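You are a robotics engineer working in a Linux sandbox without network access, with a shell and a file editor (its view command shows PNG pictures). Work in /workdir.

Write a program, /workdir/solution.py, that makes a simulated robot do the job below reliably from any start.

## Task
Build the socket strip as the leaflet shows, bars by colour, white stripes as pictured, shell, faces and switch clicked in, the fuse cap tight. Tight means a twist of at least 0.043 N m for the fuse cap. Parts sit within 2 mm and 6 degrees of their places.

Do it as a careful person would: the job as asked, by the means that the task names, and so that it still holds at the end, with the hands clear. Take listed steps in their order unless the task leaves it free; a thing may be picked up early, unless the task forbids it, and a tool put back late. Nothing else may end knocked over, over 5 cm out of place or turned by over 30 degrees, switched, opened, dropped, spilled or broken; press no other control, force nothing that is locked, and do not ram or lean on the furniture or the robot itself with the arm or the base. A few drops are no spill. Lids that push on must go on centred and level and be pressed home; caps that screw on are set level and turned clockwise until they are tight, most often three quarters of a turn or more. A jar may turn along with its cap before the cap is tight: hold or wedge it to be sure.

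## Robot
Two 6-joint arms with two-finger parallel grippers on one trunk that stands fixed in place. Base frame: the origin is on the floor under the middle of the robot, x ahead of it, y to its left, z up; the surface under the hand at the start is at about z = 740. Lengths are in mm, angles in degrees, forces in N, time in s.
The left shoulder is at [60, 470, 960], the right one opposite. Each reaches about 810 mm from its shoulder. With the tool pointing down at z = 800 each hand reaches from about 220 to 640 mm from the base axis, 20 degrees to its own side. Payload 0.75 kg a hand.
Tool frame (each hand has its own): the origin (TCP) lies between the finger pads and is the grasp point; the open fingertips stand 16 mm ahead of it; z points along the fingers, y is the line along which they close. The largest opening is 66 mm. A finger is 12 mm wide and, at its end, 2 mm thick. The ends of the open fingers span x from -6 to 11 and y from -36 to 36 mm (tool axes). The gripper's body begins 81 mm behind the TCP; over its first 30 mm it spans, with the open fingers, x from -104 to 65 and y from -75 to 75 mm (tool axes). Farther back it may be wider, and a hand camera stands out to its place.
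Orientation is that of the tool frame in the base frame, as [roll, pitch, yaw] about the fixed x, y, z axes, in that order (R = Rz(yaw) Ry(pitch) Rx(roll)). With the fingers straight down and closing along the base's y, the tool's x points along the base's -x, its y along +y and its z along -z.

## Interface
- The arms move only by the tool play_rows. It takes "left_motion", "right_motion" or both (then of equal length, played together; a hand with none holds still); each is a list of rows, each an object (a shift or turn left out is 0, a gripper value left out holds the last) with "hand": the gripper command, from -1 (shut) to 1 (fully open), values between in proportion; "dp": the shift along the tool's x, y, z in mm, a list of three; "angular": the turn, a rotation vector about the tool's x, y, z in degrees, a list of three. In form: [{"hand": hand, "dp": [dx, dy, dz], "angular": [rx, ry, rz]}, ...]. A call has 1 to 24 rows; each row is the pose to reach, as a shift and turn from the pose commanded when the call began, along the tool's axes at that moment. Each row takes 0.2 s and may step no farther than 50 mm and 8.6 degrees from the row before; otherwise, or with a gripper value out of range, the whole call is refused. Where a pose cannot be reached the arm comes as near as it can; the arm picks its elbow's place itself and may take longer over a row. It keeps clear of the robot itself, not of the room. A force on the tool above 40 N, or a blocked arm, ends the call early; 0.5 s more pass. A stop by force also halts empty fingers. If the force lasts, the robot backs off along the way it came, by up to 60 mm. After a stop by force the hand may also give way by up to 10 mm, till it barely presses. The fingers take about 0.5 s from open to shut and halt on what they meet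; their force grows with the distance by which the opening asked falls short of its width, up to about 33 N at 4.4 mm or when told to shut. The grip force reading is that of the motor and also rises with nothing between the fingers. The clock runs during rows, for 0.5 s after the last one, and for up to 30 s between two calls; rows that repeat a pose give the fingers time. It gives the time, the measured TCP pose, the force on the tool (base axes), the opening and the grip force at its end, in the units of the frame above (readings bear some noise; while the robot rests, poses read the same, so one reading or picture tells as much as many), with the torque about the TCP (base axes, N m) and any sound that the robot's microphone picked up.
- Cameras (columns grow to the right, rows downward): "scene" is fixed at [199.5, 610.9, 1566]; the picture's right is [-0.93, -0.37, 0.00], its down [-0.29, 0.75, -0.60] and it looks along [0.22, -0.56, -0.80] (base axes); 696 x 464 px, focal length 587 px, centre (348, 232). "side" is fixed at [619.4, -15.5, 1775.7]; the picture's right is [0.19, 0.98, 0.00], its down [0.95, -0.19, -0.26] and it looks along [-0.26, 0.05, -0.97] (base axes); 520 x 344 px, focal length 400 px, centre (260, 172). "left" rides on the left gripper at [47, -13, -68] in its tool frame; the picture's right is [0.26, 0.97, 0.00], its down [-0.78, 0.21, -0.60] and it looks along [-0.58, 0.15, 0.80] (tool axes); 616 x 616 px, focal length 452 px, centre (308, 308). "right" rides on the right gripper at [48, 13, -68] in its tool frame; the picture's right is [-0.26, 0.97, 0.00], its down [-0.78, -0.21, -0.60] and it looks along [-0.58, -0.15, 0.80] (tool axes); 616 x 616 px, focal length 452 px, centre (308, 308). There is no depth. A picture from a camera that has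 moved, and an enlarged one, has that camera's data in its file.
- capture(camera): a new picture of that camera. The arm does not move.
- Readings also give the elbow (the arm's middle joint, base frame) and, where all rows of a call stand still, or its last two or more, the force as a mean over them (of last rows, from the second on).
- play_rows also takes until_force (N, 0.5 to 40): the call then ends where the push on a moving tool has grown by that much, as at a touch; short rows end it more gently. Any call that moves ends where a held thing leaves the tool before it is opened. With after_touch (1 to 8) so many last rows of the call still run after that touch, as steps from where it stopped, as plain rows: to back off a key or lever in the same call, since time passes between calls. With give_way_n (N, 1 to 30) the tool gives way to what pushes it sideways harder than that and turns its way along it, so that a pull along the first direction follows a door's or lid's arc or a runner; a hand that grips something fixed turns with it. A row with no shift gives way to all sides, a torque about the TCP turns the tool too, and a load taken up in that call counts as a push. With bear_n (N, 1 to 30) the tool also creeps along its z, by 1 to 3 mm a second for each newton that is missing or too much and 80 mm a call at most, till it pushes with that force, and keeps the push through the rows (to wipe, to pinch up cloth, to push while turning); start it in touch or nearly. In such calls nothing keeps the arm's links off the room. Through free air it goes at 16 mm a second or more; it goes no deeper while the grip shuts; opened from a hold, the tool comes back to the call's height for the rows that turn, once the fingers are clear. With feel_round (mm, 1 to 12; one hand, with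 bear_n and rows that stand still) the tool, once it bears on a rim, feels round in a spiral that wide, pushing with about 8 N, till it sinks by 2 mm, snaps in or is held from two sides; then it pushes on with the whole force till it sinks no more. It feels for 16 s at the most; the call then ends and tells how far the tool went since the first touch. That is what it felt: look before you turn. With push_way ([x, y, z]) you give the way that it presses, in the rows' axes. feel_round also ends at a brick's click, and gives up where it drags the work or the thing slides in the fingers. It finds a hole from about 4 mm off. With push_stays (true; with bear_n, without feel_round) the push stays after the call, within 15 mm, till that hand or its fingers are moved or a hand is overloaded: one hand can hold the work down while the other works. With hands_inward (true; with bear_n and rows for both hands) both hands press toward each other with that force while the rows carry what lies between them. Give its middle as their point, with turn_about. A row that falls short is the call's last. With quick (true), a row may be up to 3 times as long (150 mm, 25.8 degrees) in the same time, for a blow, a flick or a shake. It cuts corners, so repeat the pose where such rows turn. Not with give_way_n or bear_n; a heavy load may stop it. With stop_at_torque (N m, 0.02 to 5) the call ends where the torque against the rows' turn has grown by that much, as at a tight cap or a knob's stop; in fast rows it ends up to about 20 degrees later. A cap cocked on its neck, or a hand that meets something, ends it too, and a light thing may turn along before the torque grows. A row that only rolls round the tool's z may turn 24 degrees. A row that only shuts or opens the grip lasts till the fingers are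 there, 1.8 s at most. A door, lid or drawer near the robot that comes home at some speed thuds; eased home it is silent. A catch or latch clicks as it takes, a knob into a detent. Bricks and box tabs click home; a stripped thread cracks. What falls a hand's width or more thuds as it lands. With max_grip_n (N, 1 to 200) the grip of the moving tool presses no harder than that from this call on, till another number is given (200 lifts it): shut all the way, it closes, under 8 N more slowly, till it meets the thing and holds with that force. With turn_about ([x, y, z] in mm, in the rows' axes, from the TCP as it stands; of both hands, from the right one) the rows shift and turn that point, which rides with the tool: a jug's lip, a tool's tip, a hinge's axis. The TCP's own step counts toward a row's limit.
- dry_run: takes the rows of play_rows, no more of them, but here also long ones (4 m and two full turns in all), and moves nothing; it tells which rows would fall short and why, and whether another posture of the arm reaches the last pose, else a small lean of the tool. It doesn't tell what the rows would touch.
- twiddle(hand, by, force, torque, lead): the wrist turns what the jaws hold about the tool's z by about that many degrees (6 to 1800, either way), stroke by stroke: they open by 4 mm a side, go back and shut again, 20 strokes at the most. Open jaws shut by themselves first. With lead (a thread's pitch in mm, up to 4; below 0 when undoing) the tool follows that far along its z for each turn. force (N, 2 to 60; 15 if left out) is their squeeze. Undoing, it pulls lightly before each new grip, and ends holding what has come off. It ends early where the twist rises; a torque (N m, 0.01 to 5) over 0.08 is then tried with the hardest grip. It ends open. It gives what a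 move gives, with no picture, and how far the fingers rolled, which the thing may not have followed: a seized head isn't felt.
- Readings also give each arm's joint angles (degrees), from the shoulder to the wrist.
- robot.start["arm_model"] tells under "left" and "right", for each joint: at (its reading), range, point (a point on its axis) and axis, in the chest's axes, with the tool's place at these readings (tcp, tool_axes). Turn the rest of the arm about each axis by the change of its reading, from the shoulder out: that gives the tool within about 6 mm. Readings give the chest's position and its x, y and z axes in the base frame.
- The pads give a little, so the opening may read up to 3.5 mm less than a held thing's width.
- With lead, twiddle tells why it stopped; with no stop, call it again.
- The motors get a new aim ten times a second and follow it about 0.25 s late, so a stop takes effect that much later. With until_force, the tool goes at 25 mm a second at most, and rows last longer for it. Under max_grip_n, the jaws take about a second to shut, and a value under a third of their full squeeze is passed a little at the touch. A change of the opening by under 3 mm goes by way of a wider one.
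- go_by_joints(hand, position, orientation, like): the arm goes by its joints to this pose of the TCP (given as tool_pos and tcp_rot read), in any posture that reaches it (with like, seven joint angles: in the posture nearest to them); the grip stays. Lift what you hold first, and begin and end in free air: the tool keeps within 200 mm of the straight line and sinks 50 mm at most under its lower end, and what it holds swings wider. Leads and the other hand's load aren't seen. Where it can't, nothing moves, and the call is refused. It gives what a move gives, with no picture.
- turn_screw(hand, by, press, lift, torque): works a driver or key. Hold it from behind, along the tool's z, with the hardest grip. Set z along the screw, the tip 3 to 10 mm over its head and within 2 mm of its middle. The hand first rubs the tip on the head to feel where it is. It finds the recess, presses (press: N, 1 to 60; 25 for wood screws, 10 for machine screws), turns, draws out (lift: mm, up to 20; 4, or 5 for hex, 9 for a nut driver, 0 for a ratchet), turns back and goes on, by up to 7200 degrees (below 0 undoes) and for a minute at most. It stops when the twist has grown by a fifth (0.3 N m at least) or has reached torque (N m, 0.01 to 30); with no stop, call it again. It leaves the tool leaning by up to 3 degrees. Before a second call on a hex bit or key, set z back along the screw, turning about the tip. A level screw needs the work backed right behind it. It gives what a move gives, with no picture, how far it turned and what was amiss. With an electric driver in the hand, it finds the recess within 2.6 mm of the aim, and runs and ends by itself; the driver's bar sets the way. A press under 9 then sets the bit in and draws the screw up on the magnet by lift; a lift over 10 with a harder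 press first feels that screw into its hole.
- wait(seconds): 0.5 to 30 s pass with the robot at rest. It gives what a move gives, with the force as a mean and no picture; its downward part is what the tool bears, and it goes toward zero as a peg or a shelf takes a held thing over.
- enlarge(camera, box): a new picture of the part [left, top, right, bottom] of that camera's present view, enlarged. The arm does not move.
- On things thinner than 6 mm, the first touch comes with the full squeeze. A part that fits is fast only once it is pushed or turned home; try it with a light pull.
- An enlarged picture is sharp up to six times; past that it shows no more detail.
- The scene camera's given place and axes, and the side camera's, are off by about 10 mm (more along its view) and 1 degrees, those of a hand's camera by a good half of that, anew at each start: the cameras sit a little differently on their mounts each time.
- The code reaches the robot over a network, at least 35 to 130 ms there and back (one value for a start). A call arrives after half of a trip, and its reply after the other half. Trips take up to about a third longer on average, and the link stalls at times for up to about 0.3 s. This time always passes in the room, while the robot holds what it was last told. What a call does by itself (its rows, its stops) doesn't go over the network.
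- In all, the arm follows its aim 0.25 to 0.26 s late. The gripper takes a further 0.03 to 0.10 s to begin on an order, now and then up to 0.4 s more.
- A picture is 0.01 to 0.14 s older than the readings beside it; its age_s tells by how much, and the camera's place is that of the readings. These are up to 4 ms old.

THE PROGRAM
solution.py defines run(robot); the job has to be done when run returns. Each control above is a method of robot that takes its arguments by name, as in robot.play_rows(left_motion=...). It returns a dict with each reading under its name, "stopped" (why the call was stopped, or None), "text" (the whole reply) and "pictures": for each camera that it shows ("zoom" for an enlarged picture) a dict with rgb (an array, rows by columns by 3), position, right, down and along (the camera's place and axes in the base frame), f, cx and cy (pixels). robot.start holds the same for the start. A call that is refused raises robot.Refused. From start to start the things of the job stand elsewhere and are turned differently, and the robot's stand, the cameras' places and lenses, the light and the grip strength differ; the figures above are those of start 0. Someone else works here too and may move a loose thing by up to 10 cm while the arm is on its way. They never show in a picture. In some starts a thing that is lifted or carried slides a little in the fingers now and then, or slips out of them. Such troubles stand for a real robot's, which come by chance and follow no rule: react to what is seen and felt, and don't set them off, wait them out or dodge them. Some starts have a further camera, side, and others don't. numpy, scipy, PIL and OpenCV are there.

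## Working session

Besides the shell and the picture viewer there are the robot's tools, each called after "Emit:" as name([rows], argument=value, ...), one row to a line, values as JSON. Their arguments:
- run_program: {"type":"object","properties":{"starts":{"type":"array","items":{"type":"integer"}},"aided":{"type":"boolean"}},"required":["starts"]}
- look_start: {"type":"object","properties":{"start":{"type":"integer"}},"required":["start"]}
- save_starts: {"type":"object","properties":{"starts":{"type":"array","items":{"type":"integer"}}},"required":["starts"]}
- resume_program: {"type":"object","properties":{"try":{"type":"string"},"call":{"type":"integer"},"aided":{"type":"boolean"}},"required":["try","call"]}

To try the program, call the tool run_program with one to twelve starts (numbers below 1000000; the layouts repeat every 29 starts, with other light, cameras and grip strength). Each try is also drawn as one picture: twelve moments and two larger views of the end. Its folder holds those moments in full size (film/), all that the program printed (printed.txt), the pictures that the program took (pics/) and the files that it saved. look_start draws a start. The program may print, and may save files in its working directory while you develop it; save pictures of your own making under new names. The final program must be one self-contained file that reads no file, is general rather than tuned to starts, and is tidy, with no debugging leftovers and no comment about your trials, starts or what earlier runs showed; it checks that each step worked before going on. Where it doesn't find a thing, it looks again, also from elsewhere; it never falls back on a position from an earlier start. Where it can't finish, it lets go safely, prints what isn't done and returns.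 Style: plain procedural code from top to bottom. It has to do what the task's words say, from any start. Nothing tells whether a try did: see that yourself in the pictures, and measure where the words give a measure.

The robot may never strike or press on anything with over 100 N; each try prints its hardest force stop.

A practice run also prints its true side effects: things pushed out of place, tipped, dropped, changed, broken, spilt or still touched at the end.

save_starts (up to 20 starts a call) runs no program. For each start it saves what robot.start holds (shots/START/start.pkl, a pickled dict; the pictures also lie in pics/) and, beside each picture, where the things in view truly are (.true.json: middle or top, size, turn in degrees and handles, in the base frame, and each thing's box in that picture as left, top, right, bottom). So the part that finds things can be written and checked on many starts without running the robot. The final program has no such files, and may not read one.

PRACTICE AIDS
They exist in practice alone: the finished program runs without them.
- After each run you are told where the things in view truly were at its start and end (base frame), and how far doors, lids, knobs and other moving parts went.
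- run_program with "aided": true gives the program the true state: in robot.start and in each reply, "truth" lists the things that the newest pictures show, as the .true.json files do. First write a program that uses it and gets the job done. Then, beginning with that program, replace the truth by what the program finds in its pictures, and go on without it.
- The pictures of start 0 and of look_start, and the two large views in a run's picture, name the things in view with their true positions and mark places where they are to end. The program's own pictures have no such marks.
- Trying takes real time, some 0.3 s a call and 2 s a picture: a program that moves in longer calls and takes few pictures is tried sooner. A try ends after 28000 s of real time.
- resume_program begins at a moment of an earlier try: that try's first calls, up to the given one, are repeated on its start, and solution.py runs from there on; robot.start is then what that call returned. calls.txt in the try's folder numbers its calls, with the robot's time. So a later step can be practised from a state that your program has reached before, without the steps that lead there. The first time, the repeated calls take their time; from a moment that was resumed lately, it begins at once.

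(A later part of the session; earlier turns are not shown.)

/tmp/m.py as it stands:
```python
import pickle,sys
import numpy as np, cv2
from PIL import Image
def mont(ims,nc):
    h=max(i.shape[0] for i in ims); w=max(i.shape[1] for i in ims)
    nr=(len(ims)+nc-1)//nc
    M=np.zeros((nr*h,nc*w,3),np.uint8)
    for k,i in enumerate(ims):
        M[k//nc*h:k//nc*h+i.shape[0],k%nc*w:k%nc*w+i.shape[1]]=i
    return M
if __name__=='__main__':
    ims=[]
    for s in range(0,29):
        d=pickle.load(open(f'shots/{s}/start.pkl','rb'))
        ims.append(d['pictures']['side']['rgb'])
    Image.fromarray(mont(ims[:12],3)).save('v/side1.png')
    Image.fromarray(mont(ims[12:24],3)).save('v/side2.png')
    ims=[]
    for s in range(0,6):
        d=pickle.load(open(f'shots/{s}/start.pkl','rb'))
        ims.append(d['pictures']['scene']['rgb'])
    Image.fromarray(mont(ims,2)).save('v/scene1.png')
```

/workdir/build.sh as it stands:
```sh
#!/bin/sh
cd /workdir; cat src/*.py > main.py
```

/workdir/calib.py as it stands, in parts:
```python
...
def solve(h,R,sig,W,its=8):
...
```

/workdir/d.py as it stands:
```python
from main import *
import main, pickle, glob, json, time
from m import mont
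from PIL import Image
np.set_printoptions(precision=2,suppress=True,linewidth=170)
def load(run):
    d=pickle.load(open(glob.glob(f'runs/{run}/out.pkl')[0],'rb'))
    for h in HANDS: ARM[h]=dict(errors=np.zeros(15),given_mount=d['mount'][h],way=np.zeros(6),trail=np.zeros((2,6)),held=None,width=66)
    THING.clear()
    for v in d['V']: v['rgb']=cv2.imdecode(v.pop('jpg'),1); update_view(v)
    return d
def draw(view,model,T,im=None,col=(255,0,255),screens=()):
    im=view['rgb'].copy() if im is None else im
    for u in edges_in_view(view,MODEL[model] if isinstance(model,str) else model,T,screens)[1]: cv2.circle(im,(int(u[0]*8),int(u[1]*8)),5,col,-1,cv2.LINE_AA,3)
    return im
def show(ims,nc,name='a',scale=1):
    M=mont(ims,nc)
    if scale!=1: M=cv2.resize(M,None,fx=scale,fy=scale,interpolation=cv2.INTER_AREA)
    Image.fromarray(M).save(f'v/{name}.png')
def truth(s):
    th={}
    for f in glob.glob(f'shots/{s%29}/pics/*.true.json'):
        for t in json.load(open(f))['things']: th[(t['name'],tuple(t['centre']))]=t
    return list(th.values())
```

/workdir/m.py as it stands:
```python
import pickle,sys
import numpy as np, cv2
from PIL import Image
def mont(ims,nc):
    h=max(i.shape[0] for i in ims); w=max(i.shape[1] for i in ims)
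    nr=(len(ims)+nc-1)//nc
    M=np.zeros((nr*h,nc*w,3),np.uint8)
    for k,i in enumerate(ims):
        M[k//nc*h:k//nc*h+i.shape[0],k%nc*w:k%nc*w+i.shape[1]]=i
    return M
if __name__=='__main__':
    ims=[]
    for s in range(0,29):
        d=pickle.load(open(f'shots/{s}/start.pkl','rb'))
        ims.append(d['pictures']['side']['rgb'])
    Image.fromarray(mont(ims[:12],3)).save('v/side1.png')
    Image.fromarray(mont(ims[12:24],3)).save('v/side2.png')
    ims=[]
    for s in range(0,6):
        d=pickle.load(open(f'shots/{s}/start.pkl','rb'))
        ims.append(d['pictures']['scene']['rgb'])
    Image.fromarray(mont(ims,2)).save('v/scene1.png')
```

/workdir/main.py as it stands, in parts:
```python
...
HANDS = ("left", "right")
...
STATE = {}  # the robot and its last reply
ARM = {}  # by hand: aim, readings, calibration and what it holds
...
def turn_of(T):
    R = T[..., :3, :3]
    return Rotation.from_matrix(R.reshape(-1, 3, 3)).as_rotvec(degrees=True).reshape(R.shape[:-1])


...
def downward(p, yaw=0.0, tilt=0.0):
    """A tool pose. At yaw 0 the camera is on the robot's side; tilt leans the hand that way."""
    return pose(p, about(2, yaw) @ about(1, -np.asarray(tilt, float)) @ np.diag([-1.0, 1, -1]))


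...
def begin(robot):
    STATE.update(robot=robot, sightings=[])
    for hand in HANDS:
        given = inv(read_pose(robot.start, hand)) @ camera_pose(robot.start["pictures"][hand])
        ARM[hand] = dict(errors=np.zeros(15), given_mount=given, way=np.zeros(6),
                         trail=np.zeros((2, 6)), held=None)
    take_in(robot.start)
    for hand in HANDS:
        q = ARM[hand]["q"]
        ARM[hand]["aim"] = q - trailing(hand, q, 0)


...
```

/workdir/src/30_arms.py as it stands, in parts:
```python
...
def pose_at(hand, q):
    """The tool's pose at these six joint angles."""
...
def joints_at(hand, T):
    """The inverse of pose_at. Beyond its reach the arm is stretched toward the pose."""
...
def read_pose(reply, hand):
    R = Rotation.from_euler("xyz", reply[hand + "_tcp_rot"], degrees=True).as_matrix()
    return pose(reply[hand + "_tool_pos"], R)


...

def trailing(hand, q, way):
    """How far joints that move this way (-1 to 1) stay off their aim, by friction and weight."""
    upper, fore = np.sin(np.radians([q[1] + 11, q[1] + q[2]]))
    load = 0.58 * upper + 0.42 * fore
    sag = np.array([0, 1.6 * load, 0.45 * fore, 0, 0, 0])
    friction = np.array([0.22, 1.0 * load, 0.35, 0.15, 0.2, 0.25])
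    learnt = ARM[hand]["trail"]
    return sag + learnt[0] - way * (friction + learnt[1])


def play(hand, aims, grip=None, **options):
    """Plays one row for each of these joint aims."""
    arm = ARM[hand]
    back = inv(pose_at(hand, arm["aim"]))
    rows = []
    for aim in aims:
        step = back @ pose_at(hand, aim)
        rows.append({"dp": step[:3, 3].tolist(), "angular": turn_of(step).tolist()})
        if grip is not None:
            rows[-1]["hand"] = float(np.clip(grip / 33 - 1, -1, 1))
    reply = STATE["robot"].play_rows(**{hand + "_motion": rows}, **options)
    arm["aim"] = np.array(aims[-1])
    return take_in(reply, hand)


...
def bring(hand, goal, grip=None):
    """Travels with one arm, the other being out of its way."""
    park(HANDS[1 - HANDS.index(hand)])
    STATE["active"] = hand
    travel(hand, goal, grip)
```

```bash
cd /workdir && cat > a.py <<'E'
from d import *
rows=[]
for f in sorted(glob.glob('runs/01[12]_*/out.pkl')):
    d=pickle.load(open(f,'rb')); s=int(f.split('start')[1].split('/')[0]); st=pickle.load(open(f'shots/{s}/start.pkl','rb'))
    for h in HANDS:
        ARM[h]=dict(trail=np.zeros((2,6))); q0=joints_at(h,read_pose(st,h)); a0=q0-trailing(h,q0,0)
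        D=pose_at(h,q0)@inv(pose_at(h,a0))  # hypothesis: command = measured
        for hand,aims,q,F,t in d['LOG']:
            if hand==h and len(aims)>3 and norm(aims[-1]-aims[-2])<1e-6:
                rows.append((s,h,q,aims[-1],joints_at(h,D@pose_at(h,aims[-1])),aims[-2]-aims[-3],F))
pickle.dump(rows,open('/tmp/rows.pkl','wb'))
q=np.array([r[2] for r in rows]); last=np.array([r[5] for r in rows]); print(len(rows))
b=np.radians(q[:,1]+q[:,2]); q4,q5=np.radians(q[:,3]),np.radians(q[:,4])
up,fo=np.sin(np.radians(q[:,1]+11)),np.sin(b); ha=np.sin(b)*np.cos(q5)+np.cos(b)*np.sin(q5)*np.cos(q4)
wr=np.sin(b)*np.cos(q4)*np.cos(q5)+np.cos(b)*np.sin(q5); ro=np.sin(b)*np.sin(q4)*np.sin(q5); one=1+0*up
for hyp in (3,4):
  e=q-np.array([r[hyp] for r in rows]); print('hyp',hyp)
  for j,F in enumerate(([one],[one,up,fo,ha],[one,fo,ha],[one,ro],[one,wr],[one])):
    k=abs(last[:,j])>.6; w=np.sign(last[:,j]); F=np.array(F).T; A=np.c_[F,-w[:,None]*F,-last[:,j]]
    x=np.linalg.lstsq(A[k],e[k,j],rcond=None)[0]; r=(e[:,j]-A@x)
    ids=np.array([r_[0]*2+(r_[1]=='left') for r_ in rows]); pm=np.array([np.median(r[k&(ids==i)]) for i in np.unique(ids)])
    print(j,k.sum(),x,'sd',r[k].std().round(3),'between runs',np.nanstd(pm).round(3))
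E
python a.py
```

```text
521
hyp 3
0 391 [ 0.01  0.24 -0.01] sd 0.161 between runs 0.04
1 421 [0.26 0.95 0.55 0.14 0.31 0.47 0.11 0.08 0.  ] sd 0.19 between runs 0.071
2 410 [ 0.04  0.46  0.08  0.49 -0.05 -0.05  0.01] sd 0.324 between runs 0.1
3 452 [-0.07 -0.41  0.1   0.03  0.03] sd 0.194 between runs 0.062
4 416 [0.02 0.38 0.04 0.04 0.02] sd 0.252 between runs 0.094
5 504 [0.05 0.2  0.02] sd 0.237 between runs 0.078
hyp 4
0 391 [-0.03  0.27 -0.05] sd 0.178 between runs 0.07
1 421 [-0.97  1.34  0.59  0.13  0.74 -0.02 -0.08  0.04  0.01] sd 0.229 between runs 0.111
2 410 [ 0.55 -0.84  0.22  1.66 -1.29 -0.24 -0.05] sd 0.475 between runs 0.166
3 452 [ 0.29 -0.44  0.01  0.19  0.  ] sd 0.41 between runs 0.263
4 416 [ 0.26  0.76 -0.03 -0.15 -0.02] sd 0.349 between runs 0.135
5 504 [-0.06  0.15  0.02] sd 0.32 between runs 0.125
```

```bash
cd /workdir && python - <<'E'
s=open('src/30_arms.py').read()
a=s.index('def trailing'); b=s.index('def play(')
s=s[:a]+'''def trailing(q, way):
    """How far joints that move this way (-1 to 1) stay off their aim, by weight and friction."""
    upper, fore, roll, pitch = np.radians([q[1] + 11, q[1] + q[2], q[3], q[4]])
    hand = np.sin(fore) * np.cos(pitch) + np.cos(fore) * np.sin(pitch) * np.cos(roll)
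    load = np.array([1, np.sin(upper), np.sin(fore), hand])
    sag = [0, load @ [0.26, 0.95, 0.55, 0.14], load @ [0.04, 0, 0.46, 0.08],
           -0.4 * np.sin(fore) * np.sin(roll) * np.sin(pitch),
           0.38 * (np.sin(fore) * np.cos(roll) * np.cos(pitch) + np.cos(fore) * np.sin(pitch)), 0]
    friction = [0.24, load @ [0.31, 0.47, 0.11, 0.08], 0.45, 0.15, 0.15, 0.22]
    return sag - way * friction


'''+s[b:]
s=s.replace('trailing(hand, q, way)','trailing(q, way)')
open('src/30_arms.py','w').write(s)
s=open('src/50_survey.py').read()
s=s.replace('trailing(hand, q, 0)','trailing(q, np.zeros(6))').replace('''way=np.zeros(6),
                         trail=np.zeros((2, 6)), held=None)''','''way=np.zeros(6), held=None)''')
open('src/50_survey.py','w').write(s)
E
./build.sh; cat > solution.py <<'E'
import sys; sys.path.insert(0,'/workdir')
from main import *
import main, pickle
np.set_printoptions(precision=2,suppress=True,linewidth=200)
def run(robot):
    begin(robot); h='left'; A=ARM[h]; R={}
    bring(h,downward([500,120,880],-45,-10)); q0=A['q'].copy(); print(q0)
    def go(aims): play(h,aims); return A['q'].copy()
    c=lambda: A['q']-trailing(A['q'],np.zeros(6))
    # step responses from a centred aim, wrist joints together, then big joints one by one
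    for nm,m,steps in (('wrist',[0,0,0,1,1,1],(.2,.3,.4,.5,.6,.8,1,1.5)),('waist',[1,0,0,0,0,0],(.2,.3,.4,.5,.7,1)),('sh',[0,1,0,0,0,0],(.8,1,1.2,1.5,2)),('el',[0,0,1,0,0,0],(.4,.6,.8,1,1.5))):
        m=np.array(m,float); print(nm)
        for n in (1,4):
          for st in steps:
            out=[]
            for sg in (1,-1):
                a=c(); q=go([a]); a=c(); q1=go([a+m*sg*st*k/n for k in range(1,n+1)]); out.append(q1-q)
            print(n,st,*out)
    # staircases
    for nm,m,st in (('wrist',[0,0,0,1,1,1],.07),('waist',[1,0,0,0,0,0],.07),('sh',[0,1,0,0,0,0],.15),('el',[0,0,1,0,0,0],.12)):
        m=np.array(m,float); a=c(); q=go([a]); Q=np.array([go([a+m*st*k])-q for k in range(1,17)]); print(nm,st); print(Q[:,m>0].T)
E
```

```text
(no output)
```

Emit:
run_program(starts=[0])

```text
start 0: the program ran to its end; ended at 237 s after 262 calls; force stops 0; side effects: none; picture: runs/013_start0/film.png
truly, at the start (base frame, mm): lower shell middle [509.0, 70.0, 762.0], turned -90.0 degrees; brown contact bar middle [359.0, 287.0, 764.0], turned -90.0 degrees; green contact bar middle [394.0, 287.0, 764.0], turned -90.0 degrees; blue contact bar middle [429.0, 287.0, 764.0], turned -90.0 degrees; power inlet middle [583.0, 297.0, 763.0], turned -90.0 degrees; fuse holder middle [297.0, 238.0, 762.0], turned -165.0 degrees; ceramic fuse middle [357.0, -100.0, 769.0], turned -90.0 degrees; safety shutter middle [540.0, -171.0, 757.0], turned -3.0 degrees; safety shutter middle [391.0, -98.0, 757.0], turned -166.0 degrees; safety shutter middle [299.0, -150.0, 746.0], turned 5.0 degrees; upper shell middle [414.0, 70.0, 762.0], turned -90.0 degrees; switch button middle [611.0, -73.0, 763.0], turned -140.0 degrees; fuse cap middle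 [317.0, -280.0, 747.0], turned -151.0 degrees; socket face middle [499.0, -110.0, 758.0], turned -90.0 degrees; socket face middle [536.0, -253.0, 756.0], turned 47.0 degrees; socket face middle [635.0, -166.0, 758.0], turned -95.0 degrees
truly, at the end (base frame, mm): lower shell middle [509.0, 70.0, 762.0], turned -90.0 degrees; brown contact bar middle [359.0, 287.0, 764.0], turned -90.0 degrees; green contact bar middle [394.0, 287.0, 764.0], turned -90.0 degrees; blue contact bar middle [429.0, 287.0, 764.0], turned -90.0 degrees; power inlet middle [583.0, 297.0, 763.0], turned -90.0 degrees; fuse holder middle [297.0, 238.0, 762.0], turned -165.0 degrees; ceramic fuse middle [357.0, -100.0, 769.0], turned -90.0 degrees; safety shutter middle [540.0, -171.0, 757.0], turned -3.0 degrees; safety shutter middle [391.0, -98.0, 757.0], turned -166.0 degrees; safety shutter middle [299.0, -150.0, 746.0], turned 5.0 degrees; upper shell middle [414.0, 70.0, 762.0], turned -90.0 degrees; switch button middle [611.0, -73.0, 763.0], turned -140.0 degrees; fuse cap middle [317.0, -280.0, 747.0], turned -151.0 degrees; socket face middle [499.0, -110.0, 758.0], turned -90.0 degrees; socket face middle [536.0, -253.0, 756.0], turned 47.0 degrees; socket face middle [635.0, -166.0, 758.0], turned -95.0 degrees
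 -0.07]
4 0.5 [ 0.25 -0.22  0.45 -0.11 -0.25 -0.04] [-0.16 -0.06  0.41 -0.09 -0.36  0.06]
4 0.7 [ 0.37 -0.16  0.4  -0.01 -0.35 -0.09] [-0.41  0.04 -0.06 -0.1   0.   -0.03]
4 1 [ 0.71 -0.19  0.39 -0.08 -0.32  0.02] [-0.74  0.12  0.14 -0.12 -0.18 -0.03]
sh
1 0.8 [-0.01 -0.16  0.46  0.02 -0.4   0.03] [-0.   -0.08  0.03 -0.21  0.12 -0.05]
1 1 [ 0.01  0.31 -0.1  -0.13  0.07 -0.01] [-0.01  0.15 -0.29 -0.13  0.33 -0.06]
1 1.2 [ 0.    0.    0.59 -0.   -0.49  0.07] [-0.02 -0.25  0.09  0.04 -0.24  0.01]
1 1.5 [ 0.01  1.11 -0.18 -0.04  0.27  0.  ] [ 0.02  0.11 -0.57 -0.02  0.56 -0.05]
1 2 [0.   1.34 0.12 0.   0.26 0.02] [-0.04 -1.3   0.55 -0.09 -0.27 -0.04]
4 0.8 [-0.02  0.03  0.29 -0.11 -0.23  0.  ] [ 0.01  0.1  -0.14 -0.1   0.24  0.07]
4 1 [ 0.04  0.34 -0.1  -0.13  0.05  0.03] [-0.02 -0.23  0.15 -0.08 -0.14 -0.02]
4 1.2 [ 0.04  0.42 -0.02 -0.12 -0.11  0.05] [-0.01  0.28 -0.59 -0.12  0.6  -0.01]
4 1.5 [-0.    0.87 -0.09 -0.2  -0.11 -0.08] [ 0.02 -0.37 -0.1   0.02  0.27 -0.02]
4 2 [-0.    1.17  0.13 -0.06 -0.11 -0.05] [-0.   -0.98  0.01 -0.08  0.16  0.03]
el
1 0.4 [-0.02  0.03  0.21 -0.11 -0.15 -0.  ] [ 0.    0.13 -0.64 -0.04 -0.   -0.02]
1 0.6 [ 0.01 -0.24  1.   -0.14 -0.37  0.06] [ 0.01  0.09 -0.51  0.05  0.23  0.07]
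1 0.8 [ 0.   -0.19  0.45 -0.01  0.05  0.1 ] [-0.01  0.27 -0.99 -0.18  0.39 -0.1 ]
1 1 [ 0.02 -0.25  0.71 -0.05  0.04  0.03] [ 0.01  0.32 -1.3  -0.14  0.56 -0.02]
1 1.5 [-0.   -0.13  1.18 -0.11 -0.06  0.02] [ 0.02  0.28 -1.56 -0.06  0.06 -0.04]
4 0.4 [ 0.04 -0.06  0.16 -0.15  0.38 -0.03] [ 0.03  0.18 -1.04 -0.08  0.65 -0.09]
4 0.6 [-0.03 -0.21  0.38 -0.12  0.12  0.04] [ 0.02  0.16 -0.6  -0.14 -0.09 -0.01]
4 0.8 [-0.01 -0.24  1.24 -0.06 -0.4   0.07] [-0.03  0.24 -1.1  -0.12  0.24 -0.01]
4 1 [ 0.02 -0.28  1.18 -0.08 -0.31 -0.02] [-0.01  0.26 -1.33 -0.12  0.45 -0.02]
4 1.5 [ 0.02 -0.11  0.88 -0.17  0.14  0.09] [ 0.03  0.07 -0.88 -0.16 -0.53 -0.03]
wrist 0.07
[[ 0.    0.06  0.06  0.06  0.33  0.33  0.33  0.31  0.31  0.35  0.73  0.73  0.73  0.76  0.8   1.09]
 [ 0.    0.14  0.1   0.07  0.69  0.67  0.69  0.75  0.75  0.5   1.11  1.15  1.17  1.17  0.95  1.44]
 [ 0.   -0.06 -0.05 -0.05 -0.   -0.   -0.    0.29  0.29  0.42  0.47  0.47  0.47  0.57  0.7   0.79]]
waist 0.07
[[0.01 0.   0.01 0.03 0.03 0.06 0.19 0.27 0.28 0.38 0.43 0.52 0.57 0.64 0.64 0.87]]
sh 0.15
[[-0.18 -0.06  0.07  0.07  0.18  0.04  0.57  0.56  0.37  0.73  0.94  0.98  1.16  1.47  1.48  1.67]]
el 0.12
[[-0.13  0.14  0.29  0.29  0.29  1.22  0.66  0.53  0.77  1.18  1.04  1.17  1.17  1.54  1.59  1.36]]
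```

```bash
cd /workdir && cat runs/013_start0/printed.txt | head -50
```

```text
[ 38.74  66.24  15.76  -1.43 109.11  -6.31]
wrist
1 0.2 [ 0.01  0.19 -0.32 -0.01  0.23 -0.  ] [ 0.01  0.51 -0.48  0.   -0.03  0.01]
1 0.3 [-0.03  0.22 -1.77  0.05  1.16  0.05] [ 0.05 -0.58  2.52 -0.25 -1.37  0.02]
1 0.4 [-0.    0.33 -0.38  0.29  0.69  0.27] [ 0.   -0.19  1.74 -0.52 -1.7  -0.2 ]
1 0.5 [ 0.04 -0.04  0.39  0.37  0.19  0.16] [ 0.01 -0.47  0.86 -0.52 -0.55 -0.22]
1 0.6 [-0.01  0.13 -0.79  0.17  0.88  0.4 ] [ 0.01  0.65 -1.45 -0.53  0.54 -0.27]
1 0.8 [ 0.03  0.28 -0.68  0.34  0.85  0.39] [-0.01 -0.05  0.39 -0.82 -0.63 -0.71]
1 1 [-0.01 -0.83  1.24  0.64  0.07  0.85] [-0.01 -0.18  0.44 -0.78 -0.96 -0.68]
1 1.5 [ 0.02 -0.17  0.37  1.07  1.04  1.25] [ 0.03  0.33 -0.71 -1.48 -0.8  -1.32]
4 0.2 [-0.  -0.1  0.2  0.  -0.1  0. ] [-0.    0.48 -0.99 -0.01  0.51 -0.03]
4 0.3 [ 0.01  0.03 -0.04  0.18  0.24  0.05] [ 0.01 -0.27  0.93 -0.52 -0.51 -0.09]
4 0.4 [-0.02  0.26 -1.19  0.14  0.85  0.16] [-0.01  0.19 -0.44 -0.52 -0.01 -0.24]
4 0.5 [ 0.03 -0.46  0.91  0.35 -0.21  0.33] [-0.    0.58 -1.26 -0.54  0.52 -0.28]
4 0.6 [ 0.01 -0.24  0.6   0.25  0.29  0.46] [ 0.01  0.62 -1.21 -0.63  0.52 -0.2 ]
4 0.8 [-0.01  0.33 -0.9   0.37  1.13  0.51] [-0.02 -0.22  1.06 -0.75 -1.03 -0.35]
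4 1 [ 0.02  0.5  -1.2   0.72  1.7   0.49] [ 0.01  0.09 -0.08 -1.24 -0.67 -0.88]
4 1.5 [-0.   -0.07  0.23  1.31  1.12  0.98] [-0.01  0.28 -0.16 -1.45 -1.05 -1.4 ]
waist
1 0.2 [-0.01 -0.38  0.75  0.01 -0.37  0.03] [-0.01 -0.07  0.17  0.01 -0.19  0.01]
1 0.3 [ 0.05 -0.05  0.07  0.    0.08  0.04] [-0.01 -0.2   0.4   0.03 -0.4   0.03]
1 0.4 [ 0.13 -0.02  0.08 -0.   -0.17 -0.05] [-0.1  -0.06  0.32 -0.02 -0.27 -0.08]
1 0.5 [ 0.29 -0.44  0.82  0.02 -0.48  0.04] [-0.18 -0.1   0.38 -0.   -0.39 -0.04]
1 0.7 [ 0.47 -0.21  0.42  0.02 -0.41  0.01] [-0.43  0.17 -0.32 -0.07  0.05  0.05]
1 1 [ 0.89 -0.23  0.45  0.02 -0.32  0.02] [-0.76 -0.08  0.3   0.03 -0.31  0.07]
4 0.2 [-0.   -0.02  0.11  0.01 -0.18  0.02] [0. 0. 0. 0. 0. 0.]
4 0.3 [ 0.07 -0.22  0.37 -0.   -0.14 -0.01] [ 0.02 -0.04  0.13 -0.08 -0.2   0.02]
4 0.4 [ 0.19 -0.09  0.19 -0.   -0.09 -0.  ] [-0.19  0.08  0.12 -0.02 -0.2  -0.07]
4 0.5 [ 0.25 -0.22  0.45 -0.11 -0.25 -0.04] [-0.16 -0.06  0.41 -0.09 -0.36  0.06]
4 0.7 [ 0.37 -0.16  0.4  -0.01 -0.35 -0.09] [-0.41  0.04 -0.06 -0.1   0.   -0.03]
4 1 [ 0.71 -0.19  0.39 -0.08 -0.32  0.02] [-0.74  0.12  0.14 -0.12 -0.18 -0.03]
sh
1 0.8 [-0.01 -0.16  0.46  0.02 -0.4   0.03] [-0.   -0.08  0.03 -0.21  0.12 -0.05]
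1 1 [ 0.01  0.31 -0.1  -0.13  0.07 -0.01] [-0.01  0.15 -0.29 -0.13  0.33 -0.06]
1 1.2 [ 0.    0.    0.59 -0.   -0.49  0.07] [-0.02 -0.25  0.09  0.04 -0.24  0.01]
1 1.5 [ 0.01  1.11 -0.18 -0.04  0.27  0.  ] [ 0.02  0.11 -0.57 -0.02  0.56 -0.05]
1 2 [0.   1.34 0.12 0.   0.26 0.02] [-0.04 -1.3   0.55 -0.09 -0.27 -0.04]
4 0.8 [-0.02  0.03  0.29 -0.11 -0.23  0.  ] [ 0.01  0.1  -0.14 -0.1   0.24  0.07]
4 1 [ 0.04  0.34 -0.1  -0.13  0.05  0.03] [-0.02 -0.23  0.15 -0.08 -0.14 -0.02]
4 1.2 [ 0.04  0.42 -0.02 -0.12 -0.11  0.05] [-0.01  0.28 -0.59 -0.12  0.6  -0.01]
4 1.5 [-0.    0.87 -0.09 -0.2  -0.11 -0.08] [ 0.02 -0.37 -0.1   0.02  0.27 -0.02]
4 2 [-0.    1.17  0.13 -0.06 -0.11 -0.05] [-0.   -0.98  0.01 -0.08  0.16  0.03]
el
1 0.4 [-0.02  0.03  0.21 -0.11 -0.15 -0.  ] [ 0.    0.13 -0.64 -0.04 -0.   -0.02]
1 0.6 [ 0.01 -0.24  1.   -0.14 -0.37  0.06] [ 0.01  0.09 -0.51  0.05  0.23  0.07]
1 0.8 [ 0.   -0.19  0.45 -0.01  0.05  0.1 ] [-0.01  0.27 -0.99 -0.18  0.39 -0.1 ]
1 1 [ 0.02 -0.25  0.71 -0.05  0.04  0.03] [ 0.01  0.32 -1.3  -0.14  0.56 -0.02]
1 1.5 [-0.   -0.13  1.18 -0.11 -0.06  0.02] [ 0.02  0.28 -1.56 -0.06  0.06 -0.04]
4 0.4 [ 0.04 -0.06  0.16 -0.15  0.38 -0.03] [ 0.03  0.18 -1.04 -0.08  0.65 -0.09]
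4 0.6 [-0.03 -0.21  0.38 -0.12  0.12  0.04] [ 0.02  0.16 -0.6  -0.14 -0.09 -0.01]
```

```bash
cd /workdir && cat > solution.py <<'E'
import sys; sys.path.insert(0,'/workdir')
from main import *
import main, pickle
np.set_printoptions(precision=2,suppress=True,linewidth=200)
def fused_q(h):
    r=STATE['reply']; q=np.delete(np.array(r[h+'_joint angles']),2); T=read_pose(r,h)
    P=pose_at(h,q+np.r_[np.zeros((1,6)),np.eye(6)*.01]); e=np.c_[P[:,:3,3]-T[:3,3],turn_of(P@inv(T))]; J=(e[1:]-e[0]).T/.01
    return q-np.linalg.solve(J.T@J+np.eye(6),J.T@e[0])
def run(robot):
    begin(robot); h='left'; A=ARM[h]; L=[]; rng=np.random.default_rng(0)
    bring(h,downward([460,130,840],-45,-10)); q0=A['q'].copy(); print(q0)
    z=np.zeros(6); F=np.array([.24,.8,.45,.15,.15,.22])
    def go(aims,tag):
        q=fused_q(h); play(h,aims); L.append((tag,q,np.array(aims),fused_q(h),STATE['reply'][h+'_tool_pos']))
    c=lambda q: q-trailing(q,z)
    m=np.array([1,0,1,1,1,1.])
    go([c(q0)],'c')
    for k in range(40):   # one kick from a centred aim, then centred again
        q=fused_q(h); s=np.where(abs(q-q0)>.5,np.sign(q0-q),rng.choice([-1,1],6))*m*(F+rng.uniform(0,.5,6))
        go([c(q)+s,c(q)+s,c(q)+s*.4],'kick')
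    for k in range(25):   # dying dither about the aim
        q=q0+m*rng.uniform(-.3,.3,6); q[1]=fused_q(h)[1]
        go([c(q)+m*F*a for a in (3,-2.6,2.2,-1.9,1.6,-1.3,1,0)],'dither')
    for k in range(25):   # back off and ramp in
        q=q0+m*rng.uniform(-.3,.3,6); q[1]=fused_q(h)[1]
        go([c(q)-m*(F+1)]*2+[c(q)+m*(F-a) for a in np.linspace(1,0,5)],'ramp')
    for k in range(8):   # shoulder only
        q=fused_q(h); go([c(q)],'c'); q=fused_q(h); s=np.eye(6)[1]*(1 if k%2==0 else -1)
        go([c(q)+s*(.6+a) for a in np.linspace(0,1.2,6)],'sh')
    pickle.dump(L,open('out.pkl','wb'))
E
cat > a.py <<'E'
from d import *
L=pickle.load(open(sorted(glob.glob('runs/*_start0/out.pkl'))[-1],'rb')); z=np.zeros(6)
c=lambda q: q-trailing(q,z)
K=[l for l in L if l[0]=='kick']; s=np.array([l[2][0]-c(l[1]) for l in K]); d=np.array([l[3]-l[1] for l in K])
for j in (0,2,3,4,5):
    o=np.argsort(s[:,j]); print(j,' '.join(f'{a:.2f}:{b:.2f}' for a,b in zip(s[o,j],d[o,j])))
print('sh drift',d[:,1].std())
for t in('dither','ramp'):
    e=np.array([c(l[3])-l[2][-1] for l in L if l[0]==t]); print(t,e.mean(0),e.std(0))
for l in L:
    if l[0] in('sh',): print(l[0],l[3]-l[1])
E
```

```text
(no output)
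```

Emit:
run_program(starts=[0])

```text
start 0: the program ran to its end; ended at 177 s after 109 calls; force stops 0; side effects: none; picture: runs/014_start0/film.png
truly, at the start (base frame, mm): lower shell middle [509.0, 70.0, 762.0], turned -90.0 degrees; brown contact bar middle [359.0, 287.0, 764.0], turned -90.0 degrees; green contact bar middle [394.0, 287.0, 764.0], turned -90.0 degrees; blue contact bar middle [429.0, 287.0, 764.0], turned -90.0 degrees; power inlet middle [583.0, 297.0, 763.0], turned -90.0 degrees; fuse holder middle [297.0, 238.0, 762.0], turned -165.0 degrees; ceramic fuse middle [357.0, -100.0, 769.0], turned -90.0 degrees; safety shutter middle [540.0, -171.0, 757.0], turned -3.0 degrees; safety shutter middle [391.0, -98.0, 757.0], turned -166.0 degrees; safety shutter middle [299.0, -150.0, 746.0], turned 5.0 degrees; upper shell middle [414.0, 70.0, 762.0], turned -90.0 degrees; switch button middle [611.0, -73.0, 763.0], turned -140.0 degrees; fuse cap middle [317.0, -280.0, 747.0], turned -151.0 degrees; socket face middle [499.0, -110.0, 758.0], turned -90.0 degrees; socket face middle [536.0, -253.0, 756.0], turned 47.0 degrees; socket face middle [635.0, -166.0, 758.0], turned -95.0 degrees
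truly, at the end (base frame, mm): lower shell middle [509.0, 70.0, 762.0], turned -90.0 degrees; brown contact bar middle [359.0, 287.0, 764.0], turned -90.0 degrees; green contact bar middle [394.0, 287.0, 764.0], turned -90.0 degrees; blue contact bar middle [429.0, 287.0, 764.0], turned -90.0 degrees; power inlet middle [583.0, 297.0, 763.0], turned -90.0 degrees; fuse holder middle [297.0, 238.0, 762.0], turned -165.0 degrees; ceramic fuse middle [357.0, -100.0, 769.0], turned -90.0 degrees; safety shutter middle [540.0, -171.0, 757.0], turned -3.0 degrees; safety shutter middle [391.0, -98.0, 757.0], turned -166.0 degrees; safety shutter middle [299.0, -150.0, 746.0], turned 5.0 degrees; upper shell middle [414.0, 70.0, 762.0], turned -90.0 degrees; switch button middle [611.0, -73.0, 763.0], turned -140.0 degrees; fuse cap middle [317.0, -280.0, 747.0], turned -151.0 degrees; socket face middle [499.0, -110.0, 758.0], turned -90.0 degrees; socket face middle [536.0, -253.0, 756.0], turned 47.0 degrees; socket face middle [635.0, -166.0, 758.0], turned -95.0 degrees
[40.45 50.01 54.   -0.99 86.14 -4.32]
```

```bash
cd /workdir && python a.py
```

```text
0 -0.72:-0.44 -0.71:-0.55 -0.69:-0.39 -0.64:-0.50 -0.64:-0.25 -0.64:-0.32 -0.62:-0.29 -0.59:-0.29 -0.58:-0.37 -0.45:-0.14 -0.45:-0.22 -0.45:-0.16 -0.42:-0.15 -0.42:-0.09 -0.41:-0.04 -0.39:-0.06 -0.38:-0.14 -0.34:-0.06 -0.33:-0.01 -0.33:-0.01 -0.31:-0.01 -0.30:-0.04 -0.28:-0.03 -0.28:-0.00 -0.28:-0.01 0.25:0.00 0.25:0.05 0.34:0.03 0.42:0.31 0.50:0.43 0.57:0.41 0.58:0.34 0.58:0.39 0.58:0.36 0.63:0.41 0.65:0.49 0.67:0.42 0.67:0.54 0.68:0.39 0.70:0.53
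2 -0.95:-0.51 -0.94:-0.46 -0.94:-0.89 -0.93:-0.72 -0.88:-0.24 -0.84:-0.22 -0.81:-0.72 -0.81:-0.34 -0.81:-0.11 -0.77:-0.12 -0.63:-0.25 -0.61:-0.09 -0.58:-0.28 -0.51:-0.00 -0.49:-0.23 -0.48:-0.51 -0.47:-0.37 0.46:-0.00 0.48:0.37 0.48:0.15 0.52:0.42 0.53:-0.01 0.55:0.32 0.56:0.02 0.61:0.59 0.65:-0.05 0.66:0.18 0.72:0.11 0.73:0.38 0.73:0.02 0.73:0.32 0.74:0.11 0.78:0.07 0.81:0.31 0.86:0.60 0.88:0.23 0.88:0.17 0.91:0.14 0.93:0.24 0.94:0.60
3 -0.63:-0.49 -0.62:-0.50 -0.55:-0.39 -0.45:-0.41 -0.43:-0.22 -0.42:-0.41 -0.39:-0.32 -0.38:-0.20 -0.36:-0.31 -0.35:-0.26 -0.27:-0.25 -0.20:-0.00 -0.19:-0.06 -0.18:-0.11 0.15:-0.08 0.21:-0.07 0.22:-0.09 0.24:-0.00 0.24:0.15 0.35:0.23 0.35:0.12 0.43:0.11 0.44:0.06 0.44:0.03 0.45:0.18 0.45:0.23 0.46:0.19 0.50:0.14 0.50:0.32 0.51:0.24 0.51:0.22 0.51:0.21 0.53:0.25 0.53:0.30 0.57:0.24 0.57:0.30 0.59:0.09 0.60:0.16 0.62:0.17 0.62:0.30
4 -0.65:-0.00 -0.63:-0.41 -0.61:0.05 -0.61:0.01 -0.60:-0.39 -0.57:0.05 -0.54:-0.19 -0.51:0.24 -0.45:-0.47 -0.44:-0.09 -0.43:0.23 -0.43:0.11 -0.41:-0.14 -0.41:-0.27 -0.40:-0.28 -0.38:0.06 -0.37:-0.18 -0.36:0.21 -0.34:-0.41 -0.34:-0.00 -0.34:-0.08 -0.33:-0.09 -0.32:-0.18 -0.32:-0.39 -0.28:0.21 -0.25:-0.23 -0.21:-0.20 -0.19:-0.44 -0.15:0.09 0.16:0.34 0.19:0.52 0.25:0.26 0.30:0.00 0.35:0.48 0.37:0.76 0.41:0.18 0.46:0.10 0.58:0.30 0.59:0.27 0.64:0.63
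5 -0.70:-0.50 -0.69:-0.12 -0.66:-0.28 -0.62:-0.55 -0.62:-0.42 -0.61:-0.05 -0.60:-0.23 -0.59:-0.39 -0.51:-0.30 -0.50:-0.33 -0.49:-0.33 -0.49:-0.29 -0.48:-0.27 -0.36:-0.06 -0.34:-0.13 -0.34:-0.01 -0.28:0.01 -0.27:-0.00 -0.26:-0.02 -0.26:-0.10 0.22:0.03 0.25:0.19 0.29:0.08 0.38:0.22 0.38:0.30 0.39:0.12 0.42:0.30 0.42:0.03 0.43:0.08 0.58:0.51 0.58:0.21 0.60:0.31 0.61:0.41 0.63:0.39 0.65:0.35 0.68:0.39 0.68:0.01 0.68:0.51 0.71:0.39 0.72:0.37
sh drift 0.04285132743976168
dither [ 0.08  0.   -0.02 -0.07  0.21 -0.  ] [0.04 0.03 0.18 0.05 0.18 0.1 ]
ramp [-0.19 -0.01 -0.31 -0.29 -0.04 -0.28] [0.06 0.05 0.22 0.09 0.19 0.11]
sh [ 0.02  1.3  -0.05  0.01 -0.11  0.02]
sh [-0.02 -0.82 -0.14 -0.02 -0.1  -0.01]
sh [ 0.06  1.21 -0.06 -0.08  0.04  0.09]
sh [-0.03 -0.44 -0.13 -0.    0.29 -0.02]
sh [ 0.    1.15 -0.01  0.05 -0.14  0.06]
sh [-0.03 -0.84 -0.09  0.   -0.1   0.03]
sh [ 0.03  1.09 -0.06  0.01 -0.14  0.07]
sh [-0.   -0.58 -0.22 -0.09  0.35 -0.01]
```

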